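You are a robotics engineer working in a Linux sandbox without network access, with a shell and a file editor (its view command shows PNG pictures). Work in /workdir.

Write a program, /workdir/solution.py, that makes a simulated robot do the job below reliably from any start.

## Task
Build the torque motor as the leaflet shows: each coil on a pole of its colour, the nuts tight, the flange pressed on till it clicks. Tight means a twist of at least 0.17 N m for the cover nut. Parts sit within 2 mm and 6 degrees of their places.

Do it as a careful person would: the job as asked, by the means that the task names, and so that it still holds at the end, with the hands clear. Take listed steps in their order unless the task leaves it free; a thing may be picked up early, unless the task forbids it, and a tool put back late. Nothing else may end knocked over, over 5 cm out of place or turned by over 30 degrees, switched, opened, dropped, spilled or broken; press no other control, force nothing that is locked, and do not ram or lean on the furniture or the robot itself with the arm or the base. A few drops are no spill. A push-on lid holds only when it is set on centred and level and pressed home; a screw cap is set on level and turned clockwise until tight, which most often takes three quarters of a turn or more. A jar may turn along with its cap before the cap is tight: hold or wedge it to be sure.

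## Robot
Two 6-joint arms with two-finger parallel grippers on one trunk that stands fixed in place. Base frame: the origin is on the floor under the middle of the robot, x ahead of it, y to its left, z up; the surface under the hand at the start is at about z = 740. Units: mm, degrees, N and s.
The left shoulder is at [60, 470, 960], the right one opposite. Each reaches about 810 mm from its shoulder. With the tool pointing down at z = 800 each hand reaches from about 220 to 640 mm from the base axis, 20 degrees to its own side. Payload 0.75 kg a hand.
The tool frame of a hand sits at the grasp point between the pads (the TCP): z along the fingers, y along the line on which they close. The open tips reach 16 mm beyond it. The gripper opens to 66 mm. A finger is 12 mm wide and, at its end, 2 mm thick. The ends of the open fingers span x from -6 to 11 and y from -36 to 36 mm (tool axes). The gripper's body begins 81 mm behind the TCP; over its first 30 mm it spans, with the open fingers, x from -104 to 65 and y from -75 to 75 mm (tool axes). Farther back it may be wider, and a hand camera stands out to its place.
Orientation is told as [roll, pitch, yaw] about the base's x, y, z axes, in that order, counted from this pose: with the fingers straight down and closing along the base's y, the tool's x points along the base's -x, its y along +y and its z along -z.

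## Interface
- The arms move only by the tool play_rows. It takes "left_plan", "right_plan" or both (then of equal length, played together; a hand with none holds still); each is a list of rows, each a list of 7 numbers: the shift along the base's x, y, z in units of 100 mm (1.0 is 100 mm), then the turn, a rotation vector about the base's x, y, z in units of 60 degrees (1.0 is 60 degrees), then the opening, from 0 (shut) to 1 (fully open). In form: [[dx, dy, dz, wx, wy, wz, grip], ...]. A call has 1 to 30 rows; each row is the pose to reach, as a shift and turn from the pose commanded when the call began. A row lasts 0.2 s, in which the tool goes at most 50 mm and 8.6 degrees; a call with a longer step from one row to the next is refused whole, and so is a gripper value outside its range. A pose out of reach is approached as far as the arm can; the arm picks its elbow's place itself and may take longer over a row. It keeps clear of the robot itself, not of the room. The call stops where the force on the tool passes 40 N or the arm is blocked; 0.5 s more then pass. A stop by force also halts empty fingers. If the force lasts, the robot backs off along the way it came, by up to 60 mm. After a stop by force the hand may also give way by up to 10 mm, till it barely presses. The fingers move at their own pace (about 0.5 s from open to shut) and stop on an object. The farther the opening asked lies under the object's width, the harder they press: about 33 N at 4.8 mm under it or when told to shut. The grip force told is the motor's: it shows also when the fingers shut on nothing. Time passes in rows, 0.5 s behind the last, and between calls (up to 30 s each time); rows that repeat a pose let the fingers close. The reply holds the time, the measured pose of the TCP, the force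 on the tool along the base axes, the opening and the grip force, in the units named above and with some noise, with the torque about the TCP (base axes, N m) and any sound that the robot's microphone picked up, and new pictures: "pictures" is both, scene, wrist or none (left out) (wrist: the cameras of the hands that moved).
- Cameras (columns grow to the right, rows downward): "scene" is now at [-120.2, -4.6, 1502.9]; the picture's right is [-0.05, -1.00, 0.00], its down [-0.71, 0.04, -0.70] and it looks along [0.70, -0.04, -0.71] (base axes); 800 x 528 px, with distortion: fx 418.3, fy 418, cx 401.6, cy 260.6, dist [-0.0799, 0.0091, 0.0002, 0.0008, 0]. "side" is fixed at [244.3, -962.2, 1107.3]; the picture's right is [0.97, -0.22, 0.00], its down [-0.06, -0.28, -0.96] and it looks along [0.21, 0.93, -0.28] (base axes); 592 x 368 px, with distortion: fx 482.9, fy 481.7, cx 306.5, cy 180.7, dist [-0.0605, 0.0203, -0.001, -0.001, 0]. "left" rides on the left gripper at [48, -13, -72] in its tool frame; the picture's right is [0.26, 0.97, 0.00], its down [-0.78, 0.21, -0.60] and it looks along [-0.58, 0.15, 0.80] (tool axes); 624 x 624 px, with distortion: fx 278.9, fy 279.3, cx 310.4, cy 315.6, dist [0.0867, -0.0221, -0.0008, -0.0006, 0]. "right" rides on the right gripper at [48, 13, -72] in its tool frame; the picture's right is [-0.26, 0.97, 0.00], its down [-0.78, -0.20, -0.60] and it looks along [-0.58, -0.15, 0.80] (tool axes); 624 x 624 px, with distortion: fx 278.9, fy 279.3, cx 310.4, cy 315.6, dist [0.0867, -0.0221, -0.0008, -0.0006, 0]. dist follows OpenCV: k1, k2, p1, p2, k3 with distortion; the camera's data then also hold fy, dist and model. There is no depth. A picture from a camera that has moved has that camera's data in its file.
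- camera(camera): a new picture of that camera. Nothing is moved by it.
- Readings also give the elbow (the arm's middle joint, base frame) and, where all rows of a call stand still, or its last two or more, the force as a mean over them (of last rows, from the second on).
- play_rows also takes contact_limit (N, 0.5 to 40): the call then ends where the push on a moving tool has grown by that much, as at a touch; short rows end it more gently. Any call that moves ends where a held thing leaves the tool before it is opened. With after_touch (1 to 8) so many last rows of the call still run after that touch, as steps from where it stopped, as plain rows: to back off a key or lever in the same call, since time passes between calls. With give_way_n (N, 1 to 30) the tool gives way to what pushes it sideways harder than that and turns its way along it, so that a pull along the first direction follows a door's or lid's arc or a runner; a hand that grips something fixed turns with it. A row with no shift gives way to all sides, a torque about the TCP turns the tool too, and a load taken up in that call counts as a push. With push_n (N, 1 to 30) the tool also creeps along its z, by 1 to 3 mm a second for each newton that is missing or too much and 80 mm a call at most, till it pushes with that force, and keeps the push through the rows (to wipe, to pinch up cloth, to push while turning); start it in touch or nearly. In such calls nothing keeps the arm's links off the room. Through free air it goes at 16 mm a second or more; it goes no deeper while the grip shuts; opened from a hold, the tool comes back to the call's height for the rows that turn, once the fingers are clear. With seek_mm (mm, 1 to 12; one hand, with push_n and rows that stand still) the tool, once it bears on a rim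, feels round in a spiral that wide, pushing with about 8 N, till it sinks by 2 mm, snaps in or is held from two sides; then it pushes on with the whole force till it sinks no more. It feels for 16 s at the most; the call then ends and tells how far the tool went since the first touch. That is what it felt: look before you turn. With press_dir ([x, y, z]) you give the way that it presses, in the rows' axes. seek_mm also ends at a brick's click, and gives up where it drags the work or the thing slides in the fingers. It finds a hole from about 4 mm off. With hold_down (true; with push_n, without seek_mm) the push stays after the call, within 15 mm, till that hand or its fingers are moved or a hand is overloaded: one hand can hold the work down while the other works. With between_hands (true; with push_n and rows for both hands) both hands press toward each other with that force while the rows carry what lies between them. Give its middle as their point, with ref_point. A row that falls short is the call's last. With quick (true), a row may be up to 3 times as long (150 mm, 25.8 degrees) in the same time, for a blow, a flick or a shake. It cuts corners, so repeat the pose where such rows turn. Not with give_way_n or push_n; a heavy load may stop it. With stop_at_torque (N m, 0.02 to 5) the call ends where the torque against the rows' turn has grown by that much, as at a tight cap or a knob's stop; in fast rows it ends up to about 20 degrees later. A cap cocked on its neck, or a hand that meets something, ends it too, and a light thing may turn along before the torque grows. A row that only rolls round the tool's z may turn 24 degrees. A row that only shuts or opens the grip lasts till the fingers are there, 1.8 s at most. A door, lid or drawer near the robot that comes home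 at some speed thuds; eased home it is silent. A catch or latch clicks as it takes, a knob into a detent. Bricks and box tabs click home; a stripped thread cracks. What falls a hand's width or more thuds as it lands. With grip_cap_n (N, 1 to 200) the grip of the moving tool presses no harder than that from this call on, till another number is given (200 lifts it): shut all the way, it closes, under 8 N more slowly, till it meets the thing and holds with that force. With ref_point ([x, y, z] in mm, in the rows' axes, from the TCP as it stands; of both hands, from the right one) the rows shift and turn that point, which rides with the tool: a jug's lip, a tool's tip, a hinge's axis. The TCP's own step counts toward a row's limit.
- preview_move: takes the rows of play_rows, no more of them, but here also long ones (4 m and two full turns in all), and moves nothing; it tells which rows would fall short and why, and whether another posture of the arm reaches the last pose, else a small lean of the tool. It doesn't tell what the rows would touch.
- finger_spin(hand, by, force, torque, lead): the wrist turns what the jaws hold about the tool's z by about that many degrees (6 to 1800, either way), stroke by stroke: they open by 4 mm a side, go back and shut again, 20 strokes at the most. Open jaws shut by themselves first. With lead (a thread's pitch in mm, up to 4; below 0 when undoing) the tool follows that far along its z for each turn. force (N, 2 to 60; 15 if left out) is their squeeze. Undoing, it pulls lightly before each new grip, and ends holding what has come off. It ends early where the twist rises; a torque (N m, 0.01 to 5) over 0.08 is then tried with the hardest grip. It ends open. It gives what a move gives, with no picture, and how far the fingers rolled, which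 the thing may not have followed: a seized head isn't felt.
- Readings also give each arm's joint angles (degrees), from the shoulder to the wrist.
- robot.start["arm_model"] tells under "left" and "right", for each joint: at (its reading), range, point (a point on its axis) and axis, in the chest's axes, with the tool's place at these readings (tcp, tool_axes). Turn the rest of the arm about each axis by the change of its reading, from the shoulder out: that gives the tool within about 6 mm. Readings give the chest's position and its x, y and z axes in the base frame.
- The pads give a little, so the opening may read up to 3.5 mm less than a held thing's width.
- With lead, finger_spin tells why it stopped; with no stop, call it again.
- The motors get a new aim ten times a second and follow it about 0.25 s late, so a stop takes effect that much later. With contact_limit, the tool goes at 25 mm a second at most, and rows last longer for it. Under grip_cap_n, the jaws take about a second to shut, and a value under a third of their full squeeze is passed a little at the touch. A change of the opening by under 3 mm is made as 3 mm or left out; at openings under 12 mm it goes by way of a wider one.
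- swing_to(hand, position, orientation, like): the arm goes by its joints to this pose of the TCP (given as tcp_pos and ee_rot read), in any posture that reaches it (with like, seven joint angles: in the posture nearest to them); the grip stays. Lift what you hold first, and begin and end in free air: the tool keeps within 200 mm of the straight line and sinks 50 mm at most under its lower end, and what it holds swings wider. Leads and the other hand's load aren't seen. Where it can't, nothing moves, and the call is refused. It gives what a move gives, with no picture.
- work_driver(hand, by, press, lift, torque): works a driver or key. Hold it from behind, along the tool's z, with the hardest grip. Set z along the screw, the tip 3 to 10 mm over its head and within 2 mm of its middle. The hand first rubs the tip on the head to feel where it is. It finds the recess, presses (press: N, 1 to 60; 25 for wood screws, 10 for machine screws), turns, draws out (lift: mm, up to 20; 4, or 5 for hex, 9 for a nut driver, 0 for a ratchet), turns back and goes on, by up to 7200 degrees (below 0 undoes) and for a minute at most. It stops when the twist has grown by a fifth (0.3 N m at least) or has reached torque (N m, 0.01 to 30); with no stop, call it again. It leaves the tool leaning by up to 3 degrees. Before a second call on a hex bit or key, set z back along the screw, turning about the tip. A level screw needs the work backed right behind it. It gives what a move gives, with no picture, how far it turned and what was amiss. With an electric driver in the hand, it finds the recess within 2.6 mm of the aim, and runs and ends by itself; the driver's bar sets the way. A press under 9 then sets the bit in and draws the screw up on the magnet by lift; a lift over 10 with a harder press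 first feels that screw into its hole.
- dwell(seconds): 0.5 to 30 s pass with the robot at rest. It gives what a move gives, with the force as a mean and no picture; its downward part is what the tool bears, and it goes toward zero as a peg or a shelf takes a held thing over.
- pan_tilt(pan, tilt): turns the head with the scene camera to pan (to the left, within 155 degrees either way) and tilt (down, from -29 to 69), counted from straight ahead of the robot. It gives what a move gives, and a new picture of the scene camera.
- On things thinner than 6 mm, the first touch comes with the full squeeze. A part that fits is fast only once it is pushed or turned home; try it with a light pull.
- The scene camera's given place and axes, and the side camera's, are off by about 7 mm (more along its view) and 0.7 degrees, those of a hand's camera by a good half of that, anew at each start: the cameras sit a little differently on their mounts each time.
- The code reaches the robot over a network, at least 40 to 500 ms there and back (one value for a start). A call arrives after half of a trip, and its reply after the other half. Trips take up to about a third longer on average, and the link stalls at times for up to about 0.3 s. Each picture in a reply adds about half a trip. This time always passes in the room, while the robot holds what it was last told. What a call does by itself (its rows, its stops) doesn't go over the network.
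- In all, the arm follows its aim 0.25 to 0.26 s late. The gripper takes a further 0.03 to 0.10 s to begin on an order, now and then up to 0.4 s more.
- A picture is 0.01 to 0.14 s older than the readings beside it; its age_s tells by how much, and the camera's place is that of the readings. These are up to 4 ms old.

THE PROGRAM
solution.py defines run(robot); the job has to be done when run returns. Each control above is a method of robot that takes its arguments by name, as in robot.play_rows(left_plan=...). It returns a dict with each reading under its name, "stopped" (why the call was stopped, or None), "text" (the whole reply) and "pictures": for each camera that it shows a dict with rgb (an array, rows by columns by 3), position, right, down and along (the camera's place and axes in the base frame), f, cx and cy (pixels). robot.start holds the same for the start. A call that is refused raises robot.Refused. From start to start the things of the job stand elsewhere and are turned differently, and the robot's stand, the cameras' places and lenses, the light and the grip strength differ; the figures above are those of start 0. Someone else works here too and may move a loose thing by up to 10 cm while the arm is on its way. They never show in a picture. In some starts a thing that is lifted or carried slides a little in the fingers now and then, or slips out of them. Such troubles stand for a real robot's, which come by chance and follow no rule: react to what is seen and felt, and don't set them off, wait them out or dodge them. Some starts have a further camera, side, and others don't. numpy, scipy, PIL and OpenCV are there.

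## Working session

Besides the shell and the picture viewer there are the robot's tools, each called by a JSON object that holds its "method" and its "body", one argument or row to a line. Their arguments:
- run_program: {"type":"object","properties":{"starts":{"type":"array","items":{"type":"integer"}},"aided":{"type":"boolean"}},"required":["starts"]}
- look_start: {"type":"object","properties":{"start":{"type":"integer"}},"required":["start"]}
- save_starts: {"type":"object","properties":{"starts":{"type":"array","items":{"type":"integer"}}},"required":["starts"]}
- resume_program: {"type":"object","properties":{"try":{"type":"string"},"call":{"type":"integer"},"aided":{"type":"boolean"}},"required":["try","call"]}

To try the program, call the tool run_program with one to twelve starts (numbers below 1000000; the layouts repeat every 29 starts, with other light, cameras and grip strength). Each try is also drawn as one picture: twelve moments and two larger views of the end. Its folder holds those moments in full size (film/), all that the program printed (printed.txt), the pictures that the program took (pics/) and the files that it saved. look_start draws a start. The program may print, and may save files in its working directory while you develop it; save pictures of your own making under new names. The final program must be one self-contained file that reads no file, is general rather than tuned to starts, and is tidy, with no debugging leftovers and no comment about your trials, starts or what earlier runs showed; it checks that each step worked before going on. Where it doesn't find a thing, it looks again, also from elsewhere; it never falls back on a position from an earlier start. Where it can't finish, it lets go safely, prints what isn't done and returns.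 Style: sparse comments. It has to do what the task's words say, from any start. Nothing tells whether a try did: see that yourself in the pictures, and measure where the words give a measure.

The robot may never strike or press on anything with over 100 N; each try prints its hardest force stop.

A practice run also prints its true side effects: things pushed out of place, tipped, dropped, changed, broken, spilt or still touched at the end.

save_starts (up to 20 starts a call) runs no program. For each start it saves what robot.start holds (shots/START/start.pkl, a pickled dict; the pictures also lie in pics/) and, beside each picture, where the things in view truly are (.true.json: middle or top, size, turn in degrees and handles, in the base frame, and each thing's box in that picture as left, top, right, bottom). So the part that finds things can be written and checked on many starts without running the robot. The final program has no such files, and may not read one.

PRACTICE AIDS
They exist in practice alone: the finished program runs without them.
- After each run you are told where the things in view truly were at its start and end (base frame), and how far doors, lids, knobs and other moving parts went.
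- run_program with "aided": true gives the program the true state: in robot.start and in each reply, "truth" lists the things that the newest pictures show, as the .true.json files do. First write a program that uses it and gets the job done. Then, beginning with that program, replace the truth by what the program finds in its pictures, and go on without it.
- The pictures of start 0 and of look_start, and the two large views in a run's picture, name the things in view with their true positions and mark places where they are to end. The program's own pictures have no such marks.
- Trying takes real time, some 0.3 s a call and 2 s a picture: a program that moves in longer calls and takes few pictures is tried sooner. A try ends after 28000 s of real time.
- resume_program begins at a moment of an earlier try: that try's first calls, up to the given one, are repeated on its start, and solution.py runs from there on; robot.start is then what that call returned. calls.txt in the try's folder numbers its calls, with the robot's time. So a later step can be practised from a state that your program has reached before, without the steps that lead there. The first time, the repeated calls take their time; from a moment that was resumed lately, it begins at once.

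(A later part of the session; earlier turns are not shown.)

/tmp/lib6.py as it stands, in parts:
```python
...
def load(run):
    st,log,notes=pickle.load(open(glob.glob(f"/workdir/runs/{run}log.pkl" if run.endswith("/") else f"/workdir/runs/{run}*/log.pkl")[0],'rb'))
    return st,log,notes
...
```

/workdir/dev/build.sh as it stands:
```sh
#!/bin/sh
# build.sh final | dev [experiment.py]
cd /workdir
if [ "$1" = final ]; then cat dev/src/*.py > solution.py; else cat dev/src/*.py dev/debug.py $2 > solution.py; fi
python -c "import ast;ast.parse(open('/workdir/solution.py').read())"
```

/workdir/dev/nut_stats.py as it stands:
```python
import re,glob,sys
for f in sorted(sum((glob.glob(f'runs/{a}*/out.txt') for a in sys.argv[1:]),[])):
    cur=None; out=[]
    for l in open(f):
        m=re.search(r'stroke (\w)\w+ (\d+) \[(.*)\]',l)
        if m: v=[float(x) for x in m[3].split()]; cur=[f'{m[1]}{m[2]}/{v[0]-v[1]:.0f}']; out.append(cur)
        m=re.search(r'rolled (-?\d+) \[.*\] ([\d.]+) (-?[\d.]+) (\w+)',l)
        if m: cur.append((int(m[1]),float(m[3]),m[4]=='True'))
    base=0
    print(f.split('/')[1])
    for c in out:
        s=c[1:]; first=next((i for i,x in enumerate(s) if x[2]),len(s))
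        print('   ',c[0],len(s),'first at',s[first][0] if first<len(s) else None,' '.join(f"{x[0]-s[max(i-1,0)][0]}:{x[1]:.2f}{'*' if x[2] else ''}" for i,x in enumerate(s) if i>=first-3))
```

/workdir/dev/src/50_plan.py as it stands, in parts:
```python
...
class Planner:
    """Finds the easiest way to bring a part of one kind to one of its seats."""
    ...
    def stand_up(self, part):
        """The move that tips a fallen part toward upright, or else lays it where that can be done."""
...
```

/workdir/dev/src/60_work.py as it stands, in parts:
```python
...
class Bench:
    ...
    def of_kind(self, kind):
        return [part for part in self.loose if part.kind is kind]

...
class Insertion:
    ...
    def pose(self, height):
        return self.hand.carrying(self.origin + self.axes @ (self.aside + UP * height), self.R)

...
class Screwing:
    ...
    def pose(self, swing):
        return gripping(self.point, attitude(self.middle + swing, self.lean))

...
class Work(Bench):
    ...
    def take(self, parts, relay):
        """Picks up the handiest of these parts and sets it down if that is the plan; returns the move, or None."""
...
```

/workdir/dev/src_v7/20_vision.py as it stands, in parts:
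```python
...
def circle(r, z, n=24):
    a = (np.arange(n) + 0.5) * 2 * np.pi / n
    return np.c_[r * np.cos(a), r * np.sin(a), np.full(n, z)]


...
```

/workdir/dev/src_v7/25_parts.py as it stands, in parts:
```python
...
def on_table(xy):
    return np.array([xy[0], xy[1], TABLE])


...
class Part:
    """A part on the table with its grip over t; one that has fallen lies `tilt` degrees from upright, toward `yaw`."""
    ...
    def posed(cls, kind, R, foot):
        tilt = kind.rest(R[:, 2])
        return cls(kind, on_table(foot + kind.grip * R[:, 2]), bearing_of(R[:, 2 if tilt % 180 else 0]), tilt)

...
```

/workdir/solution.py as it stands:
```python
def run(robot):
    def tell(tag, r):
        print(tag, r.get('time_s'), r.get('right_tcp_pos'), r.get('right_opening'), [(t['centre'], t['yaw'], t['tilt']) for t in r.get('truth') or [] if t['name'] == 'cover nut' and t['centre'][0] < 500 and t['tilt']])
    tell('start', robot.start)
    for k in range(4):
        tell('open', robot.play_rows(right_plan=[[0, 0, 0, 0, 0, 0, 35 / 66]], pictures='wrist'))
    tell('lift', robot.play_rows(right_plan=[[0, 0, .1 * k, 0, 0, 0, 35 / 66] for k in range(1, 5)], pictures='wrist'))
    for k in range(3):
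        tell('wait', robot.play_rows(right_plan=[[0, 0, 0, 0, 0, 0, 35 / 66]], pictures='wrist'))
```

```bash
cd /workdir && cat > dev/test_standup.py <<'EOF'
import sys
exec(open(sys.argv[1]).read())
import types,time,collections
L=pickle.load(open('dev/layouts.pkl','rb'))
KINDS={k.name:k for k in COILS+[BEARING,ROTOR,COVER,NUT,FLANGE]}
res=collections.defaultdict(list)
for s in range(29):
  st=pickle.load(open(f'shots/{s}/start.pkl','rb')); w=Work(types.SimpleNamespace(start=st))
  m=[t for t in L[s] if t['name']=='motor stator'][0]; w.calibration.places.append(np.r_[m['centre'][:2],rad(m['yaw'])])
  for k in range(6): w.motor.votes[k,k%3]=1
  for j,(kind,tilt) in enumerate(((COILS[0],90),(NUT,58.6),(NUT,90),(NUT,180))):
    rng=np.random.default_rng(s*10+j)
    w.loose=[Part(KINDS[t['name']],on_table(t['centre']),rad(t['yaw'])) for t in L[s] if t['name'] in KINDS]
    things = [part.t + circle(part.kind.radius, 0) for part in w.loose] + [w.motor.t + circle(82, 0)]
    w.table_edge = cv2.convexHull(np.vstack(things)[:, :2].astype(np.float32))[:, 0]
    if kind is NUT: w.loose=[p for p in w.loose if p.kind in (NUT,FLANGE)]
    p=w.of_kind(kind)[rng.integers(2)]; p.tilt=tilt; p.yaw=rng.uniform(0,6.28); n=0
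    try:
        while p.tilt and n<6:
            pl=Planner(w,kind); mv=pl.stand_up(p); n+=1
            R=mv.give@mv.take.T@p.pose()[0]; q=Part.posed(kind,R,mv.spot); p.t,p.yaw,p.tilt=mv.spot,q.yaw,q.tilt
        res[kind.name,tilt].append(n)
    except Trouble: res[kind.name,tilt].append(-n-1)
for k,v in res.items(): print(k,*v)
EOF
(python dev/test_standup.py /tmp/lib6.py > /tmp/old.txt & python dev/test_standup.py dev/lib.py > /tmp/new.txt; wait); cat /tmp/old.txt; echo; cat /tmp/new.txt
```

```text
('red coil', 90) -1 1 2 -1 2 1 2 2 1 1 1 2 1 2 2 2 1 2 2 2 1 -1 1 2 -1 1 2 1 -1
('cover nut', 58.6) 1 1 -1 1 1 1 1 1 2 1 -1 1 1 1 2 1 1 1 1 1 1 1 1 -1 1 1 1 1 1
('cover nut', 90) -1 2 2 3 1 1 1 2 1 2 3 1 1 1 -1 1 1 -1 3 2 3 2 1 2 2 2 1 -1 2
('cover nut', 180) 3 3 3 4 3 4 4 3 4 3 3 3 4 2 3 2 3 2 2 3 4 4 3 3 2 2 2 4 4

('red coil', 90) 2 1 2 2 2 1 2 2 1 1 1 2 1 2 2 2 1 2 2 2 1 -1 1 2 2 1 2 1 -1
('cover nut', 58.6) 1 1 -1 1 1 1 1 1 2 1 -1 1 1 1 2 1 1 1 1 1 1 1 1 -1 1 1 1 1 1
('cover nut', 90) -1 2 2 2 1 1 1 2 1 2 2 1 1 1 -1 1 1 -1 2 3 3 3 1 2 2 2 1 -1 2
('cover nut', 180) 3 3 3 3 2 4 3 4 4 4 3 3 4 2 4 3 2 2 2 4 3 3 2 4 3 3 2 3 4
```

```bash
cd /workdir; dev/build.sh dev
```

```text
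(no output)
```

{"method": "run_program", "body": {
  "starts": [102,107,109,114,115,116,117,118,127,130,131,138]
}}

```text
start 102: the program ran to its end; ended at 1644 s after 781 calls; force stops 0; side effects: none; picture: runs/035_start102/film.png
truly, at the start (base frame, mm): motor stator middle [585.0, -50.0, 776.0], turned -159.0 degrees; red coil middle [311.0, 43.0, 752.0], turned 44.0 degrees; yellow coil middle [373.0, 151.0, 752.0], turned -52.0 degrees; blue coil middle [579.0, 100.0, 752.0], turned 32.0 degrees; red coil middle [439.0, -11.0, 752.0], turned 87.0 degrees; yellow coil middle [368.0, -75.0, 752.0], turned 51.0 degrees; blue coil middle [676.0, 212.0, 752.0], turned 27.0 degrees; ball bearing middle [371.0, 236.0, 745.0], turned -157.0 degrees; magnet rotor middle [410.0, -265.0, 761.0], turned -99.0 degrees; motor cover middle [598.0, -284.0, 750.0], turned -175.0 degrees; output flange middle [447.0, 168.0, 747.0], turned -34.0 degrees; cover nut middle [634.0, 119.0, 749.0], turned 11.0 degrees; cover nut middle [350.0, -149.0, 749.0], turned 139.0 degrees; cover nut middle [303.0, -200.0, 749.0], turned 36.0 degrees
truly, at the end (base frame, mm): motor stator middle [586.0, -49.0, 776.0], turned -157.0 degrees; red coil middle [628.0, -31.0, 768.0], turned -25.0 degrees; yellow coil middle [591.0, -3.0, 768.0], turned 0.0 degrees; blue coil middle [549.0, -21.0, 768.0], turned 44.0 degrees; red coil middle [543.0, -67.0, 768.0], turned 109.0 degrees; yellow coil middle [579.0, -95.0, 768.0], turned -7.0 degrees; blue coil middle [622.0, -77.0, 768.0], turned -54.0 degrees; ball bearing middle [586.0, -49.0, 789.0], turned -175.0 degrees; magnet rotor middle [586.0, -49.0, 805.0], turned -138.0 degrees; motor cover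 middle [586.0, -49.0, 806.0], turned -157.0 degrees; output flange middle [586.0, -49.0, 828.0], turned -93.0 degrees; cover nut middle [628.0, 7.0, 810.0], turned 11.0 degrees; cover nut middle [612.0, -113.0, 810.0], turned 145.0 degrees; cover nut middle [516.0, -40.0, 810.0], turned 66.0 degrees; green plug middle [480.0, -568.0, 747.0], turned 1.0 degrees; yellow plug middle [380.0, -668.0, 747.0], turned 1.0 degrees

start 107: the program ran to its end; ended at 1379 s after 606 calls; force stops 0; side effects: none; picture: runs/035_start107/film.png
truly, at the start (base frame, mm): motor stator middle [486.0, 24.0, 776.0], turned -85.0 degrees; red coil middle [308.0, 69.0, 752.0], turned 19.0 degrees; yellow coil middle [509.0, 205.0, 752.0], turned -70.0 degrees; blue coil middle [292.0, 390.0, 752.0], turned 110.0 degrees; red coil middle [316.0, -3.0, 752.0], turned -86.0 degrees; yellow coil middle [613.0, 71.0, 752.0], turned -121.0 degrees; blue coil middle [583.0, 196.0, 752.0], turned -9.0 degrees; ball bearing middle [435.0, 222.0, 745.0], turned 163.0 degrees; magnet rotor middle [347.0, -252.0, 761.0], turned -35.0 degrees; motor cover middle [557.0, -191.0, 750.0], turned 86.0 degrees; output flange middle [531.0, 351.0, 747.0], turned -88.0 degrees; cover nut middle [345.0, 391.0, 749.0], turned 152.0 degrees; cover nut middle [343.0, -126.0, 749.0], turned 179.0 degrees; cover nut middle [354.0, -66.0, 749.0], turned -11.0 degrees
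truly, at the end (base frame, mm): motor stator middle [486.0, 24.0, 776.0], turned -85.0 degrees; red coil middle [482.0, 70.0, 768.0], turned 39.0 degrees; yellow coil middle [444.0, 44.0, 768.0], turned -89.0 degrees; blue coil middle [524.0, 51.0, 768.0], turned -10.0 degrees; red coil middle [490.0, -22.0, 768.0], turned -138.0 degrees; yellow coil middle [528.0, 5.0, 768.0], turned -110.0 degrees; blue coil middle [448.0, -2.0, 768.0], turned -28.0 degrees; ball bearing middle [486.0, 24.0, 789.0], turned -176.0 degrees; magnet rotor middle [486.0, 24.0, 805.0], turned 26.0 degrees; motor cover middle [486.0, 24.0, 806.0], turned 155.0 degrees; output flange middle [486.0, 24.0, 828.0], turned -148.0 degrees; cover nut middle [446.0, 82.0, 810.0], turned 101.0 degrees; cover nut middle [457.0, -39.0, 810.0], turned 142.0 degrees; cover nut middle [556.0, 31.0, 810.0], turned -10.0 degrees; green plug middle [430.0, -518.0, 747.0], turned 1.0 degrees; yellow plug middle [330.0, -618.0, 747.0], turned 1.0 degrees

start 109: the program ran to its end; ended at 1768 s after 919 calls; force stops 0; side effects: none; picture: runs/035_start109/film.png
truly, at the start (base frame, mm): motor stator middle [615.0, -68.0, 776.0], turned 4.0 degrees; red coil middle [380.0, 356.0, 752.0], turned 70.0 degrees; yellow coil middle [350.0, 234.0, 752.0], turned 146.0 degrees; blue coil middle [478.0, 13.0, 752.0], turned 17.0 degrees; red coil middle [482.0, 300.0, 752.0], turned -179.0 degrees; yellow coil middle [400.0, 98.0, 752.0], turned 129.0 degrees; blue coil middle [633.0, 162.0, 752.0], turned -172.0 degrees; ball bearing middle [404.0, 183.0, 745.0], turned 179.0 degrees; magnet rotor middle [417.0, -208.0, 761.0], turned 179.0 degrees; motor cover middle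 [605.0, -283.0, 750.0], turned 80.0 degrees; output flange middle [485.0, 135.0, 747.0], turned -91.0 degrees; cover nut middle [465.0, -52.0, 749.0], turned 154.0 degrees; cover nut middle [385.0, -59.0, 749.0], turned -86.0 degrees; cover nut middle [425.0, 26.0, 749.0], turned 92.0 degrees; green plug middle [480.0, -518.0, 747.0], turned 1.0 degrees
truly, at the end (base frame, mm): motor stator middle [615.0, -68.0, 776.0], turned 3.0 degrees; red coil middle [569.0, -71.0, 768.0], turned 59.0 degrees; yellow coil middle [636.0, -27.0, 768.0], turned 166.0 degrees; blue coil middle [640.0, -106.0, 768.0], turned -25.0 degrees; red coil middle [661.0, -65.0, 768.0], turned 150.0 degrees; yellow coil middle [594.0, -109.0, 768.0], turned 78.0 degrees; blue coil middle [590.0, -30.0, 768.0], turned 148.0 degrees; ball bearing middle [615.0, -68.0, 789.0], turned 116.0 degrees; magnet rotor middle [615.0, -68.0, 805.0], turned 138.0 degrees; motor cover middle [615.0, -69.0, 806.0], turned 123.0 degrees; output flange middle [615.0, -68.0, 828.0], turned -152.0 degrees; cover nut middle [557.0, -107.0, 810.0], turned 77.0 degrees; cover nut middle [611.0, 2.0, 810.0], turned -75.0 degrees; cover nut middle [678.0, -100.0, 810.0], turned 78.0 degrees; yellow plug middle [380.0, -618.0, 747.0], turned 1.0 degrees; green plug middle [480.0, -518.0, 747.0], turned 1.0 degrees

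start 114: the program ran to its end; ended at 1264 s after 630 calls; force stops 0; side effects: none; picture: runs/035_start114/film.png
truly, at the start (base frame, mm): motor stator middle [501.0, 2.0, 776.0], turned -83.0 degrees; red coil middle [376.0, -52.0, 752.0], turned -166.0 degrees; yellow coil middle [379.0, 328.0, 752.0], turned 37.0 degrees; blue coil middle [624.0, 181.0, 752.0], turned 41.0 degrees; red coil middle [395.0, 209.0, 752.0], turned -6.0 degrees; yellow coil middle [483.0, 296.0, 752.0], turned 34.0 degrees; blue coil middle [374.0, 64.0, 752.0], turned -89.0 degrees; ball bearing middle [478.0, 164.0, 745.0], turned -102.0 degrees; magnet rotor middle [394.0, -223.0, 761.0], turned 164.0 degrees; motor cover middle [583.0, -230.0, 750.0], turned 175.0 degrees; output flange middle [583.0, 353.0, 747.0], turned -1.0 degrees; cover nut middle [656.0, -96.0, 749.0], turned 60.0 degrees; cover nut middle [449.0, 224.0, 749.0], turned -4.0 degrees; cover nut middle [555.0, 129.0, 749.0], turned -25.0 degrees
truly, at the end (base frame, mm): motor stator middle [501.0, 2.0, 776.0], turned -84.0 degrees; red coil middle [505.0, -44.0, 768.0], turned -176.0 degrees; yellow coil middle [543.0, -16.0, 768.0], turned 87.0 degrees; blue coil middle [538.0, 29.0, 768.0], turned 20.0 degrees; red coil middle [496.0, 48.0, 768.0], turned -7.0 degrees; yellow coil middle [459.0, 21.0, 768.0], turned 4.0 degrees; blue coil middle [464.0, -25.0, 768.0], turned -68.0 degrees; ball bearing middle [501.0, 2.0, 789.0], turned -83.0 degrees; magnet rotor middle [501.0, 2.0, 805.0], turned -136.0 degrees; motor cover middle [501.0, 2.0, 806.0], turned 156.0 degrees; output flange middle [501.0, 2.0, 828.0], turned -12.0 degrees; cover nut middle [459.0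, 59.0, 810.0], turned 41.0 degrees; cover nut middle [472.0, -62.0, 810.0], turned -12.0 degrees; cover nut middle [570.0, 9.0, 810.0], turned -22.0 degrees; green plug middle [480.0, -518.0, 747.0], turned 1.0 degrees; yellow plug middle [380.0, -618.0, 747.0], turned 1.0 degrees

start 115: the program ran to its end; ended at 1462 s after 690 calls; force stops 0; side effects: none; picture: runs/035_start115/film.png
truly, at the start (base frame, mm): motor stator middle [465.0, 22.0, 776.0], turned -90.0 degrees; red coil middle [649.0, 329.0, 752.0], turned 1.0 degrees; yellow coil middle [504.0, 215.0, 752.0], turned 52.0 degrees; blue coil middle [595.0, 144.0, 752.0], turned -87.0 degrees; red coil middle [425.0, -168.0, 752.0], turned 20.0 degrees; yellow coil middle [612.0, 247.0, 752.0], turned 103.0 degrees; blue coil middle [527.0, 300.0, 752.0], turned 154.0 degrees; ball bearing middle [307.0, 406.0, 745.0], turned -99.0 degrees; magnet rotor middle [329.0, -295.0, 761.0], turned -144.0 degrees; motor cover middle [557.0, -363.0, 750.0], turned 107.0 degrees; output flange middle [342.0, 186.0, 747.0], turned -67.0 degrees; cover nut middle [587.0, 4.0, 749.0], turned 101.0 degrees; cover nut middle [328.0, -121.0, 749.0], turned -30.0 degrees; cover nut middle [416.0, 327.0, 749.0], turned -126.0 degrees; small impeller middle [535.0, 890.0, 770.0], turned -90.0 degrees
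truly, at the end (base frame, mm): motor stator middle [464.0, 24.0, 776.0], turned -89.0 degrees; red coil middle [464.0, 70.0, 768.0], turned -29.0 degrees; yellow coil middle [424.0, 46.0, 768.0], turned 43.0 degrees; blue coil middle [504.0, 47.0, 768.0], turned -116.0 degrees; red coil middle [465.0, -22.0, 768.0], turned 31.0 degrees; yellow coil middle [504.0, 1.0, 768.0], turned 83.0 degrees; blue coil middle [425.0, 0.0, 768.0], turned 130.0 degrees; ball bearing middle [464.0, 24.0, 789.0], turned 132.0 degrees; magnet rotor middle [464.0, 24.0, 805.0], turned -174.0 degrees; motor cover middle [465.0, 23.0, 806.0], turned 31.0 degrees; output flange middle [464.0, 24.0, 828.0], turned -127.0 degrees; cover nut middle [430.0, -37.0, 810.0], turned 95.0 degrees; cover nut middle [428.0, 84.0, 810.0], turned -6.0 degrees; cover nut middle [534.0, 25.0, 810.0], turned 124.0 degrees; green plug middle [430.0, -518.0, 747.0], turned 1.0 degrees; yellow plug middle [330.0, -618.0, 747.0], turned 1.0 degrees
Starting the step again: stopped in row 6 (right hand): the held thing left the tool; the commanded pose is now the measured one

start 116: the program ran to its end; ended at 1263 s after 625 calls; force stops 0; side effects: none; picture: runs/035_start116/film.png
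truly, at the start (base frame, mm): motor stator middle [465.0, -78.0, 776.0], turned -96.0 degrees; red coil middle [294.0, -125.0, 752.0], turned 9.0 degrees; yellow coil middle [286.0, 25.0, 752.0], turned 116.0 degrees; blue coil middle [597.0, 82.0, 752.0], turned -95.0 degrees; red coil middle [554.0, 195.0, 752.0], turned -66.0 degrees; yellow coil middle [477.0, 59.0, 752.0], turned 175.0 degrees; blue coil middle [337.0, 81.0, 752.0], turned -31.0 degrees; ball bearing middle [436.0, 218.0, 745.0], turned 1.0 degrees; magnet rotor middle [336.0, -271.0, 761.0], turned -173.0 degrees; motor cover middle [547.0, -330.0, 750.0], turned -102.0 degrees; output flange middle [632.0, -84.0, 747.0], turned -3.0 degrees; cover nut middle [402.0, 58.0, 749.0], turned -72.0 degrees; cover nut middle [622.0, -169.0, 749.0], turned -144.0 degrees; cover nut middle [409.0, 132.0, 749.0], turned 145.0 degrees
truly, at the end (base frame, mm): motor stator middle [465.0, -79.0, 776.0], turned -97.0 degrees; red coil middle [459.0, -125.0, 768.0], turned -11.0 degrees; yellow coil middle [428.0, -52.0, 768.0], turned 115.0 degrees; blue coil middle [507.0, -61.0, 768.0], turned -105.0 degrees; red coil middle [470.0, -33.0, 768.0], turned -106.0 degrees; yellow coil middle [501.0, -107.0, 768.0], turned -145.0 degrees; blue coil middle [422.0, -97.0, 768.0], turned -2.0 degrees; ball bearing middle [465.0, -79.0, 789.0], turned -49.0 degrees; magnet rotor middle [465.0, -79.0, 805.0], turned -114.0 degrees; motor cover middle [464.0, -79.0, 806.0], turned -96.0 degrees; output flange middle [465.0, -79.0, 828.0], turned 57.0 degrees; cover nut middle [534.0, -88.0, 810.0], turned -107.0 degrees; cover nut middle [422.0, -135.0, 810.0], turned -167.0 degrees; cover nut middle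 [437.0, -15.0, 810.0], turned 103.0 degrees; green plug middle [430.0, -618.0, 747.0], turned 1.0 degrees; orange plug middle [480.0, -648.0, 747.0], turned 1.0 degrees

start 117: the program ran to its end; ended at 1605 s after 754 calls; force stops 0; side effects: none; picture: runs/035_start117/film.png
truly, at the start (base frame, mm): motor stator middle [519.0, -97.0, 776.0], turned 3.0 degrees; red coil middle [543.0, 154.0, 752.0], turned 91.0 degrees; yellow coil middle [334.0, 0.0, 752.0], turned 42.0 degrees; blue coil middle [521.0, 39.0, 752.0], turned -158.0 degrees; red coil middle [361.0, 238.0, 752.0], turned -55.0 degrees; yellow coil middle [356.0, -65.0, 752.0], turned -119.0 degrees; blue coil middle [306.0, 172.0, 752.0], turned -124.0 degrees; ball bearing middle [606.0, 42.0, 745.0], turned -160.0 degrees; magnet rotor middle [316.0, -306.0, 761.0], turned 5.0 degrees; motor cover middle [508.0, -407.0, 750.0], turned 14.0 degrees; output flange middle [658.0, 228.0, 747.0], turned -78.0 degrees; cover nut middle [385.0, 169.0, 749.0], turned -22.0 degrees; cover nut middle [451.0, 97.0, 749.0], turned 9.0 degrees; cover nut middle [378.0, -209.0, 749.0], turned 159.0 degrees; green plug middle [430.0, -618.0, 747.0], turned 1.0 degrees
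truly, at the end (base frame, mm): motor stator middle [518.0, -97.0, 776.0], turned 2.0 degrees; red coil middle [563.0, -95.0, 768.0], turned 30.0 degrees; yellow coil middle [497.0, -138.0, 768.0], turned 12.0 degrees; blue coil middle [543.0, -136.0, 768.0], turned 161.0 degrees; red coil middle [472.0, -99.0, 768.0], turned -66.0 degrees; yellow coil middle [539.0, -57.0, 768.0], turned -69.0 degrees; blue coil middle [493.0, -59.0, 768.0], turned -174.0 degrees; ball bearing middle [518.0, -97.0, 789.0], turned -161.0 degrees; magnet rotor middle [518.0, -97.0, 805.0], turned 85.0 degrees; motor cover middle [518.0, -97.0, 806.0], turned 2.0 degrees; output flange middle [518.0, -97.0, 828.0], turned -137.0 degrees; cover nut middle [458.0, -135.0, 810.0], turned -84.0 degrees; cover nut middle [580.0, -130.0, 810.0], turned -72.0 degrees; cover nut middle [515.0, -27.0, 810.0], turned 70.0 degrees; green plug middle [430.0, -618.0, 747.0], turned 1.0 degrees; orange plug middle [480.0, -648.0, 747.0], turned 1.0 degrees

start 118: the program ran to its end; ended at 1236 s after 657 calls; force stops 0; side effects: none; picture: runs/035_start118/film.png
truly, at the start (base frame, mm): motor stator middle [472.0, 111.0, 776.0], turned -83.0 degrees; red coil middle [457.0, 245.0, 752.0], turned -74.0 degrees; yellow coil middle [662.0, 383.0, 752.0], turned -85.0 degrees; blue coil middle [308.0, 144.0, 752.0], turned 157.0 degrees; red coil middle [616.0, 280.0, 752.0], turned -27.0 degrees; yellow coil middle [456.0, 388.0, 752.0], turned -133.0 degrees; blue coil middle [521.0, 306.0, 752.0], turned 143.0 degrees; ball bearing middle [609.0, 209.0, 745.0], turned 58.0 degrees; magnet rotor middle [328.0, -89.0, 761.0], turned -93.0 degrees; motor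 cover middle [532.0, -221.0, 750.0], turned 146.0 degrees; output flange middle [351.0, 426.0, 747.0], turned 109.0 degrees; cover nut middle [604.0, 122.0, 749.0], turned 61.0 degrees; cover nut middle [306.0, 37.0, 749.0], turned -23.0 degrees; cover nut middle [353.0, 325.0, 749.0], turned -109.0 degrees
truly, at the end (base frame, mm): motor stator middle [472.0, 112.0, 776.0], turned -82.0 degrees; red coil middle [466.0, 158.0, 768.0], turned -83.0 degrees; yellow coil middle [514.0, 95.0, 768.0], turned -85.0 degrees; blue coil middle [435.0, 84.0, 768.0], turned 148.0 degrees; red coil middle [478.0, 67.0, 768.0], turned 5.0 degrees; yellow coil middle [429.0, 129.0, 768.0], turned -172.0 degrees; blue coil middle [508.0, 141.0, 768.0], turned 134.0 degrees; ball bearing middle [472.0, 112.0, 789.0], turned 49.0 degrees; magnet rotor middle [472.0, 112.0, 805.0], turned -54.0 degrees; motor cover middle [472.0, 112.0, 806.0], turned 158.0 degrees; output flange middle [472.0, 112.0, 828.0], turned 79.0 degrees; cover nut middle [446.0, 47.0, 810.0], turned -39.0 degrees; cover nut middle [541.0, 122.0, 810.0], turned -23.0 degrees; cover nut middle [429.0, 167.0, 810.0], turned -149.0 degrees; yellow plug middle [330.0, -518.0, 747.0], turned 1.0 degrees; blue plug middle [380.0, -548.0, 747.0], turned 1.0 degrees

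start 127: the program ran to its end; ended at 2052 s after 1064 calls; force stops 4, the hardest at 47 N; side effects: none; picture: runs/035_start127/film.png
truly, at the start (base frame, mm): motor stator middle [540.0, -31.0, 776.0], turned -85.0 degrees; red coil middle [653.0, 100.0, 752.0], turned -55.0 degrees; yellow coil middle [346.0, 134.0, 752.0], turned -56.0 degrees; blue coil middle [355.0, 52.0, 752.0], turned -89.0 degrees; red coil middle [525.0, -214.0, 752.0], turned 144.0 degrees; yellow coil middle [675.0, 261.0, 752.0], turned 144.0 degrees; blue coil middle [366.0, 228.0, 752.0], turned -54.0 degrees; ball bearing middle [444.0, 133.0, 745.0], turned -154.0 degrees; magnet rotor middle [390.0, -321.0, 761.0], turned 93.0 degrees; motor cover middle [574.0, -343.0, 750.0], turned 173.0 degrees; output flange middle [477.0, 222.0, 747.0], turned 126.0 degrees; cover nut middle [326.0, -200.0, 749.0], turned -171.0 degrees; cover nut middle [641.0, 172.0, 749.0], turned -170.0 degrees; cover nut middle [380.0, -33.0, 749.0], turned -30.0 degrees
truly, at the end (base frame, mm): motor stator middle [540.0, -30.0, 776.0], turned -86.0 degrees; red coil middle [536.0, 15.0, 768.0], turned -46.0 degrees; yellow coil middle [499.0, -10.0, 768.0], turned -67.0 degrees; blue coil middle [502.0, -56.0, 768.0], turned -70.0 degrees; red coil middle [543.0, -76.0, 768.0], turned 154.0 degrees; yellow coil middle [581.0, -50.0, 768.0], turned 108.0 degrees; blue coil middle [578.0, -4.0, 768.0], turned -25.0 degrees; ball bearing middle [540.0, -30.0, 789.0], turned 157.0 degrees; magnet rotor middle [540.0, -30.0, 805.0], turned 62.0 degrees; motor cover middle [540.0, -31.0, 806.0], turned 155.0 degrees; output flange middle [540.0, -30.0, 828.0],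 turned 107.0 degrees; cover nut middle [610.0, -25.0, 810.0], turned 94.0 degrees; cover nut middle [510.0, -94.0, 810.0], turned -30.0 degrees; cover nut middle [500.0, 27.0, 810.0], turned -58.0 degrees; green plug middle [480.0, -568.0, 747.0], turned 1.0 degrees; yellow plug middle [380.0, -668.0, 747.0], turned 1.0 degrees
Starting the step again: the cover nut does not sit well in the fingers
Starting the step again: stopped in row 8 (right hand): the held thing left the tool; the commanded pose is now the measured one
Starting the step again: stopped in row 8 (right hand): the force on the tool passed its limit at 40 N (the readings are from after the stop); the commanded pose is now the measured one
Starting the step again: stopped in row 9 (right hand): the force on the tool passed its limit at 44 N (the readings are from after the stop); the commanded pose is now the measured one
Starting the step again: the output flange does not sit well in the fingers

start 130: the program ran to its end; ended at 1405 s after 630 calls; force stops 1, the hardest at 40 N; side effects: none; picture: runs/035_start130/film.png
truly, at the start (base frame, mm): motor stator middle [535.0, 16.0, 776.0], turned -138.0 degrees; red coil middle [359.0, 180.0, 752.0], turned -49.0 degrees; yellow coil middle [343.0, 261.0, 752.0], turned -10.0 degrees; blue coil middle [361.0, -81.0, 752.0], turned 98.0 degrees; red coil middle [293.0, -62.0, 752.0], turned 30.0 degrees; yellow coil middle [545.0, 271.0, 752.0], turned -101.0 degrees; blue coil middle [272.0, 54.0, 752.0], turned 78.0 degrees; ball bearing middle [325.0, 7.0, 745.0], turned 88.0 degrees; magnet rotor middle [305.0, -258.0, 761.0], turned -56.0 degrees; motor cover middle [552.0, -221.0, 750.0], turned -86.0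 degrees; output flange middle [579.0, 363.0, 747.0], turned -109.0 degrees; cover nut middle [636.0, 203.0, 749.0], turned -106.0 degrees; cover nut middle [335.0, 76.0, 749.0], turned -117.0 degrees; cover nut middle [412.0, 176.0, 749.0], turned -158.0 degrees
truly, at the end (base frame, mm): motor stator middle [535.0, 15.0, 776.0], turned -139.0 degrees; red coil middle [570.0, 45.0, 768.0], turned -120.0 degrees; yellow coil middle [544.0, -30.0, 768.0], turned -81.0 degrees; blue coil middle [579.0, 0.0, 768.0], turned 148.0 degrees; red coil middle [501.0, -16.0, 768.0], turned 30.0 degrees; yellow coil middle [526.0, 60.0, 768.0], turned -89.0 degrees; blue coil middle [491.0, 30.0, 768.0], turned 98.0 degrees; ball bearing middle [535.0, 15.0, 789.0], turned 67.0 degrees; magnet rotor middle [535.0, 15.0, 805.0], turned -96.0 degrees; motor cover middle [535.0, 15.0, 806.0], turned -19.0 degrees; output flange middle [535.0, 15.0, 828.0], turned -99.0 degrees; cover nut middle [466.0, 1.0, 810.0], turned 151.0 degrees; cover nut middle [581.0, -38.0, 810.0], turned 176.0 degrees; cover nut middle [557.0, 81.0, 810.0], turned 125.0 degrees; green plug middle [430.0, -518.0, 747.0], turned 1.0 degrees; yellow plug middle [330.0, -618.0, 747.0], turned 1.0 degrees

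start 131: the program ran to its end; ended at 1583 s after 788 calls; force stops 0; side effects: none; picture: runs/035_start131/film.png
truly, at the start (base frame, mm): motor stator middle [585.0, -50.0, 776.0], turned -159.0 degrees; red coil middle [311.0, 43.0, 752.0], turned 44.0 degrees; yellow coil middle [373.0, 150.0, 752.0], turned -52.0 degrees; blue coil middle [579.0, 100.0, 752.0], turned 32.0 degrees; red coil middle [439.0, -12.0, 752.0], turned 87.0 degrees; yellow coil middle [368.0, -75.0, 752.0], turned 51.0 degrees; blue coil middle [677.0, 211.0, 752.0], turned 27.0 degrees; ball bearing middle [371.0, 236.0, 745.0], turned -157.0 degrees; magnet rotor middle [410.0, -266.0, 761.0], turned -99.0 degrees; motor cover middle [598.0, -285.0, 750.0], turned -175.0 degrees; output flange middle [447.0, 168.0, 747.0], turned -34.0 degrees; cover nut middle [634.0, 118.0, 749.0], turned 11.0 degrees; cover nut middle [350.0, -149.0, 749.0], turned 139.0 degrees; cover nut middle [303.0, -200.0, 749.0], turned 36.0 degrees
truly, at the end (base frame, mm): motor stator middle [585.0, -47.0, 776.0], turned -154.0 degrees; red coil middle [626.0, -28.0, 768.0], turned -22.0 degrees; yellow coil middle [588.0, -2.0, 768.0], turned 2.0 degrees; blue coil middle [547.0, -22.0, 768.0], turned 47.0 degrees; red coil middle [544.0, -67.0, 768.0], turned 111.0 degrees; yellow coil middle [581.0, -93.0, 768.0], turned -5.0 degrees; blue coil middle [623.0, -74.0, 768.0], turned -9.0 degrees; ball bearing middle [585.0, -48.0, 789.0], turned 177.0 degrees; magnet rotor middle [585.0, -47.0, 805.0], turned -124.0 degrees; motor cover middle [586.0, -48.0, 806.0], turned -154.0 degrees; output flange middle [447.0, 168.0, 747.0], turned -34.0 degrees; cover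 nut middle [756.0, 284.0, 749.0], turned -17.0 degrees; cover nut middle [625.0, 10.0, 810.0], turned 78.0 degrees; cover nut middle [615.0, -111.0, 810.0], turned 52.0 degrees; green plug middle [480.0, -568.0, 747.0], turned 1.0 degrees; yellow plug middle [380.0, -668.0, 747.0], turned 1.0 degrees
Starting the step again: a nut did not get tight
Starting the step again: stopped in row 6 (left hand): the held thing left the tool; the commanded pose is now the measured one
Starting the step again: no way was found to stand the cover nut up
Starting the step again: no way was found to stand the cover nut up
Starting the step again: no way was found to stand the cover nut up
Starting the step again: no way was found to stand the cover nut up
Gave up because no way was found to stand the cover nut up. Not done: cover nut, output flange

start 138: the program ran to its end; ended at 2317 s after 1140 calls; force stops 13, the hardest at 40 N; side effects: none; picture: runs/035_start138/film.png
truly, at the start (base frame, mm): motor stator middle [615.0, -68.0, 776.0], turned 4.0 degrees; red coil middle [380.0, 356.0, 752.0], turned 70.0 degrees; yellow coil middle [350.0, 234.0, 752.0], turned 146.0 degrees; blue coil middle [478.0, 13.0, 752.0], turned 17.0 degrees; red coil middle [482.0, 300.0, 752.0], turned -179.0 degrees; yellow coil middle [400.0, 98.0, 752.0], turned 129.0 degrees; blue coil middle [633.0, 162.0, 752.0], turned -172.0 degrees; ball bearing middle [404.0, 183.0, 745.0], turned 179.0 degrees; magnet rotor middle [417.0, -208.0, 761.0], turned 179.0 degrees; motor cover middle [605.0, -283.0, 750.0], turned 80.0 degrees; output flange middle [485.0, 135.0, 747.0], turned -91.0 degrees; cover nut middle [465.0, -52.0, 749.0], turned 154.0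 degrees; cover nut middle [385.0, -59.0, 749.0], turned -86.0 degrees; cover nut middle [425.0, 26.0, 749.0], turned 92.0 degrees; green plug middle [480.0, -518.0, 747.0], turned 1.0 degrees
truly, at the end (base frame, mm): motor stator middle [615.0, -68.0, 776.0], turned 4.0 degrees; red coil middle [569.0, -71.0, 768.0], turned 59.0 degrees; yellow coil middle [635.0, -27.0, 768.0], turned 166.0 degrees; blue coil middle [640.0, -106.0, 768.0], turned -24.0 degrees; red coil middle [661.0, -65.0, 768.0], turned 150.0 degrees; yellow coil middle [594.0, -109.0, 768.0], turned 79.0 degrees; blue coil middle [589.0, -30.0, 768.0], turned 148.0 degrees; ball bearing middle [615.0, -68.0, 789.0], turned 117.0 degrees; magnet rotor middle [615.0, -68.0, 805.0], turned 139.0 degrees; motor cover middle [615.0, -68.0, 806.0], turned 124.0 degrees; output flange middle [615.0, -68.0, 828.0], turned -152.0 degrees; cover nut middle [557.0, -107.0, 810.0], turned 126.0 degrees; cover nut middle [610.0, 2.0, 810.0], turned -59.0 degrees; cover nut middle [678.0, -99.0, 810.0], turned 66.0 degrees; yellow plug middle [380.0, -618.0, 747.0], turned 1.0 degrees; green plug middle [480.0, -518.0, 747.0], turned 1.0 degrees
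```

```bash
cd /workdir; grep -H -E "TROUBLE|STOPPED|confirm.*False|Error" runs/035*/out.txt | grep -v "torque" | cut -c6-200; echo; awk '/left the tool/{f=NR} {a[NR]=$0} END{for(i=f-22;i<f+22;i++)print a[i]}' runs/035_start131/out.txt | cut -c1-200
```

```text
035_start102/out.txt:[212 381s]   confirm blue coil right False [387.87  61.33] [0. 0.]
035_start107/out.txt:[75 162s]   confirm red coil right False [316.81  -3.02] [0. 0.]
035_start115/out.txt:[145 260s]   confirm blue coil left False [520.03 296.83] [0. 0.]
035_start115/out.txt:[287 485s] STOPPED stopped in row 6 (right hand): the held thing left the tool; the commanded pose is now the measured one
035_start116/out.txt:[100 187s]   confirm yellow coil right False [286.3   22.33] [0. 0.]
035_start118/out.txt:[536 961s]   confirm cover nut left False [358.21 321.08] [0. 0.]
035_start127/out.txt:[143 260s]   confirm yellow coil right False [414.61  17.59] [0. 0.]
035_start127/out.txt:[412 610s] TROUBLE Trouble the cover nut does not sit well in the fingers
035_start127/out.txt:[415 619s] TROUBLE Trouble the cover nut does not sit well in the fingers
035_start127/out.txt:[701 1324s] STOPPED stopped in row 8 (right hand): the held thing left the tool; the commanded pose is now the measured one
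035_start127/out.txt:[729 1381s] STOPPED stopped in row 3 (right hand): the force on the tool passed its limit at 47 N (the readings are from after the stop); the commande
035_start127/out.txt:[731 1384s] STOPPED stopped in row 8 (right hand): the force on the tool passed its limit at 40 N (the readings are from after the stop); the commande
035_start127/out.txt:[766 1455s] STOPPED stopped in row 3 (right hand): the force on the tool passed its limit at 40 N (the readings are from after the stop); the commande
035_start127/out.txt:[768 1459s] STOPPED stopped in row 9 (right hand): the force on the tool passed its limit at 44 N (the readings are from after the stop); the commande
035_start127/out.txt:[987 1921s] TROUBLE Trouble the output flange does not sit well in the fingers
035_start130/out.txt:[96 198s]   confirm yellow coil left False [549.26 266.04] [0. 0.]
035_start130/out.txt:[318 549s] STOPPED stopped in row 1 (right hand): the force on the tool passed its limit at 40 N (the readings are from after the stop); the commande
035_start131/out.txt:[276 474s]   confirm magnet rotor right False [ 409.76 -266.76] [0. 0.]
035_start131/out.txt:[650 1262s] TROUBLE Trouble a nut did not get tight
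035_start131/out.txt:[695 1346s] STOPPED stopped in row 6 (left hand): the held thing left the tool; the commanded pose is now the measured one
035_start131/out.txt:[716 1397s] TROUBLE Trouble no way was found to stand the cover nut up
035_start131/out.txt:[730 1432s] TROUBLE Trouble no way was found to stand the cover nut up
035_start131/out.txt:[747 1477s] TROUBLE Trouble no way was found to stand the cover nut up
035_start131/out.txt:[767 1530s] TROUBLE Trouble no way was found to stand the cover nut up
035_start131/out.txt:[781 1565s] TROUBLE Trouble no way was found to stand the cover nut up
035_start138/out.txt:[454 838s] STOPPED stopped in row 7 (right hand): the force on the tool passed its limit at 40 N (the readings are from after the stop); the commande
035_start138/out.txt:[480 892s] STOPPED stopped in row 7 (right hand): the force on the tool passed its limit at 40 N (the readings are from after the stop); the commande
035_start138/out.txt:[529 1003s] STOPPED stopped in row 6 (right hand): the force on the tool passed its limit at 40 N (the readings are from after the stop); the commande
035_start138/out.txt:[572 1088s] STOPPED stopped in row 7 (right hand): the force on the tool passed its limit at 40 N (the readings are from after the stop); the commande
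035_start138/out.txt:[671 1257s] STOPPED stopped in row 7 (right hand): the force on the tool passed its limit at 40 N (the readings are from after the stop); the commande
035_start138/out.txt:[699 1309s] STOPPED stopped in row 7 (right hand): the force on the tool passed its limit at 40 N (the readings are from after the stop); the commande
035_start138/out.txt:[705 1319s] STOPPED stopped in row 7 (right hand): the force on the tool passed its limit at 40 N (the readings are from after the stop); the commande
035_start138/out.txt:[718 1340s] STOPPED stopped in row 7 (right hand): the force on the tool passed its limit at 40 N (the readings are from after the stop); the commande
035_start138/out.txt:[731 1362s] STOPPED stopped in row 7 (right hand): the force on the tool passed its limit at 40 N (the readings are from after the stop); the commande
035_start138/out.txt:[739 1374s] STOPPED stopped in row 7 (right hand): the force on the tool passed its limit at 40 N (the readings are from after the stop); the commande
035_start138/out.txt:[764 1417s] STOPPED stopped in row 7 (right hand): the force on the tool passed its limit at 40 N (the readings are from after the stop); the commande
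035_start138/out.txt:[886 1678s] STOPPED stopped in row 10 (left hand): the force on the tool passed its limit at 40 N (the readings are from after the stop); the commande
035_start138/out.txt:[1045 2096s] STOPPED stopped in row 20 (right hand): the force on the tool passed its limit at 40 N (the readings are from after the stop); the command

[663 1292s] stroke right 34 [ 80.64 -15.36]
[665 1297s]   sight motor stator t [587.38 -49.92 739.99] tilt [-0.05  0.08] yaw -34.7 sup 0.65/218 
[665 1297s] measured cover nut 61.4 [-0.78 -0.38  0.14] tilt 1.1 sup 0.83/139
[670 1304s]   settle 0.7 1 [1.03 0.4  0.01] [ 0.2  -0.18  0.61]
[671 1306s] STOPPED stopped in row 4 (right hand): the torque grew by the amount asked; the commanded pose is now the measured one
[671 1306s] rolled 13 [ 0.64  0.06 -0.14] 23.7 -0.2 True 
[673 1308s]   settle 0.5 0 [0.79 0.11 0.42] [ 0.09 -0.15 -0.34]
[674 1310s] STOPPED stopped in row 4 (right hand): the torque grew by the amount asked; the commanded pose is now the measured one
[674 1310s] rolled 27 [ 0.34  0.16 -0.86] 23.7 -0.22 True 
[678 1315s]   settle 0.8 2 [ 1.24  0.09 -0.05] [-0.34  0.44  0.94]
[679 1317s] STOPPED stopped in row 6 (right hand): the torque grew by the amount asked; the commanded pose is now the measured one
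[679 1317s] rolled 40 [0.53 0.09 0.73] 23.7 -0.24 True 
[683 1321s]   sight motor stator t [587.38 -50.25 740.15] tilt [-0.15  0.07] yaw -34.7 sup 0.66/238 
[683 1321s] measured cover nut 61.3 [-0.9  -0.32  0.18] tilt 1.0 sup 0.83/139
[683 1321s] ===== cover nut
[683 1321s]   plan cover nut left lean 34 take -30 give -50 cost 26.6 [638.58 114.9 ] seat [-60.62 -35.     0.  ] cpu 0.1
[687 1332s]   fallen cover nut [637.33 114.98] -150 58.6 merit 0.58 
[687 1332s]   confirm cover nut left True [638.58 114.9 ] [-0.48 -0.17]
[687 1332s]   plan cover nut left lean 34 take -30 give -50 cost 25.5 [638.09 114.73] seat [-60.62 -35.     0.  ] cpu 0.2
[689 1338s]   locate cover nut t [637.81 115.57 741.4 ] tilt [-0.48 -0.85] yaw 0.0 sup 0.86/140 
[690 1339s]   settle 0.7 0 [-1.01  0.31  0.62] [-0.16 -0.15  0.27]
[692 1341s]   settle 0.6 1 [-0.54  0.31 -0.25] [ 0.07 -0.07  0.15]
[695 1346s] STOPPED stopped in row 6 (left hand): the held thing left the tool; the commanded pose is now the measured one
[701 1354s]   map + [('cover nut', 755, 278)] - []
[705 1364s]   find motor stator t [587.43 -49.73 739.93] tilt [0.17 0.34] yaw -34.8 sup 0.72/549 
[707 1369s]   find motor stator t [588.16 -48.66 738.46] tilt [ 1.84 -0.16] yaw -34.3 sup 0.42/508 
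[709 1377s]   find motor stator t [589.02 -51.19 738.06] tilt [-0.97 -1.82] yaw -35.1 sup 0.48/458 
[711 1382s]   find motor stator t [587.68 -48.53 737.77] tilt [ 1.58 -1.08] yaw -35.1 sup 0.46/522 
[713 1386s]   find motor stator t [586.79 -49.71 739.28] tilt [-0.    0.18] yaw -35.0 sup 0.73/558 
[713 1386s]   plan cover nut left lean 45 take -20 give -90 cost 46.2 [754.89 277.71] SPOT [363.53  38.33 740.  ] cpu 1.5
[716 1397s]   fallen cover nut [762.39 278.64] -180 180 merit 0.91 
[716 1397s]   confirm cover nut left True [754.89 277.71] [7.5  0.93]
[716 1397s] TROUBLE Trouble no way was found to stand the cover nut up
[722 1410s]   find motor stator t [587.99 -50.04 738.97] tilt [ 0.13 -0.23] yaw -34.7 sup 0.64/552 
[724 1416s]   find motor stator t [587.81 -48.08 738.35] tilt [ 2.   -0.23] yaw -35.0 sup 0.43/505 
[726 1423s]   find motor stator t [588.21 -51.32 738.68] tilt [-0.77 -1.62] yaw -34.3 sup 0.47/462 
[728 1428s]   find motor stator t [587.51 -49.05 738.  ] tilt [ 1.45 -1.04] yaw -35.1 sup 0.47/520 
[730 1432s]   find motor stator t [587.19 -49.74 739.38] tilt [-0.03  0.07] yaw -35.0 sup 0.73/558 
[730 1432s] TROUBLE Trouble no way was found to stand the cover nut up
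[733 1442s]   fallen cover nut [761.63 278.95] -180 180 merit 0.91 
[733 1442s]   confirm cover nut left True [762.39 278.64] [-0.76  0.31]
[739 1454s]   find motor stator t [586.73 -50.05 739.87] tilt [0.12 0.42] yaw -34.9 sup 0.70/549 
[741 1460s]   find motor stator t [587.27 -49.27 738.79] tilt [ 1.68 -0.01] yaw -34.8 sup 0.43/503 
[743 1468s]   find motor stator t [588.07 -51.72 738.51] tilt [-0.81 -1.59] yaw -34.2 sup 0.49/462 
```

```bash
cd /workdir && python dev/nut_stats.py 035 | cut -c1-260
```

```text
035_start102
    l54/40 57 first at 2159 40:0.19 39:0.31 40:0.28 10:-0.23* 9:-0.21* 10:-0.18*
    r34/104 25 first at 2171 104:0.20 43:0.13 44:0.32 10:-0.14* 12:-0.03* 14:-0.08*
    r28/128 22 first at 2181 44:0.12 43:0.10 44:0.28 10:-0.20* 10:-0.16* 11:-0.18*
035_start107
    l34/96 27 first at 2190 96:0.12 44:0.14 43:0.43 1:-0.26* 2:-0.24* 4:-0.24*
    r8/200 18 first at 2227 44:0.07 44:0.11 43:0.19 13:-0.19* 11:-0.18* 11:-0.22*
    l0/164 20 first at 2193 44:0.08 43:0.12 43:0.22 14:-0.26* 15:-0.21* 15:-0.20*
035_start109
    r45/32 72 first at 2203 32:0.16 31:0.23 31:0.44 7:-0.18* 7:-0.17* 7:-0.20*
    l50/48 48 first at 2159 48:0.20 48:0.18 43:0.28 17:-0.32* 20:-0.19* 20:-0.34*
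    r22/128 23 first at 2234 44:0.07 44:0.11 43:0.33 18:-0.16* 18:-0.19* 18:-0.19*
035_start114
    l40/88 29 first at 2169 87:0.13 88:0.12 44:0.25 16:-0.11* 13:-0.21* 44:0.32 15:-0.08*
    r0/240 18 first at 2201 43:0.05 44:0.05 43:0.11 24:-0.17* 2:-0.10* 43:0.20 2:-0.18*
    l0/160 19 first at 2241 44:0.00 43:0.05 43:0.13 33:-0.13* 31:-0.09* 12:-0.18*
035_start115
    l34/100 26 first at 2183 99:0.19 44:0.09 43:0.43 2:-0.27* 6:-0.24* 7:-0.21*
    r0/240 17 first at 2209 43:0.07 44:0.09 43:0.14 34:-0.12* 14:-0.17* 36:-0.13*
    l0/160 26 first at 2529 44:0.03 43:0.11 43:0.15 18:-0.23* 20:-0.24* 14:-0.19*
035_start116
    r16/144 20 first at 2183 44:0.04 43:0.05 45:0.08 42:0.33* 3:-0.15* 4:-0.20*
    r8/192 16 first at 2200 192:0.08 43:0.02 43:0.13 9:-0.20* 11:-0.26* 8:-0.23*
    r0/240 16 first at 2177 43:0.07 44:0.03 43:0.10 43:0.25* 18:-0.22* 10:-0.30*
035_start117
    r28/120 24 first at 2216 43:0.13 44:0.11 44:0.26 5:-0.25* 5:-0.23* 7:-0.23*
    r28/128 23 first at 2195 44:0.10 44:0.09 43:0.26 20:-0.21* 43:0.37 4:-0.22* 4:-0.20*
    r0/240 17 first at 2174 43:0.02 44:0.11 43:0.02 42:0.34* 20:-0.19* 44:0.17 26:-0.13*
035_start118
    l16/124 21 first at 2178 123:0.05 124:0.02 44:0.05 33:-0.25* 16:-0.26* 18:-0.25*
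    l8/156 19 first at 2179 44:0.04 43:0.12 44:0.12 23:-0.25* 22:-0.20* 5:-0.24*
    l0/164 20 first at 2178 43:0.05 44:-0.09 43:0.08 43:0.30* 42:0.29* 43:0.22 28:-0.12*
035_start127
    r45/64 37 first at 2161 64:0.16 63:0.21 44:0.46 18:-0.32* 20:-0.21* 21:-0.22*
    l28/108 24 first at 2170 108:0.13 44:0.05 44:0.09 33:-0.22* 11:-0.19* 12:-0.16*
    r8/192 16 first at 2197 191:0.10 44:0.04 43:0.24 4:-0.18* 17:-0.13* 5:-0.22*
035_start130
    r40/88 29 first at 2202 87:0.13 44:0.25 42:0.39 14:-0.25* 14:-0.30* 15:-0.37*
    l28/112 23 first at 2161 111:0.19 111:0.19 43:0.37 4:-0.36* 6:-0.29* 8:-0.26*
    r22/128 23 first at 2227 44:0.07 43:0.09 44:0.18 16:-0.31* 3:-0.28* 4:-0.38*
035_start131
    l54/40 57 first at 2154 38:0.21 40:0.16 39:0.30 10:-0.20* 10:-0.17* 9:-0.15*
    r34/104 25 first at 2167 103:0.17 43:0.18 44:0.17 12:-0.19* 14:-0.22* 14:-0.24*
    r34/96 3 first at 13 0:-0.20* 14:-0.22* 13:-0.24*
035_start138
    r45/32 74 first at 2188 33:-0.17 32:0.15 31:0.41 20:-0.25* 22:-0.31* 30:0.32 22:-0.33*
    l45/48 48 first at 2131 48:0.18 47:0.17 43:0.40 4:-0.38* 6:-0.41* 5:-0.42*
    r22/128 21 first at 2175 127:0.18 44:0.10 43:0.09 43:0.48* 2:-0.22* 6:-0.32*
```

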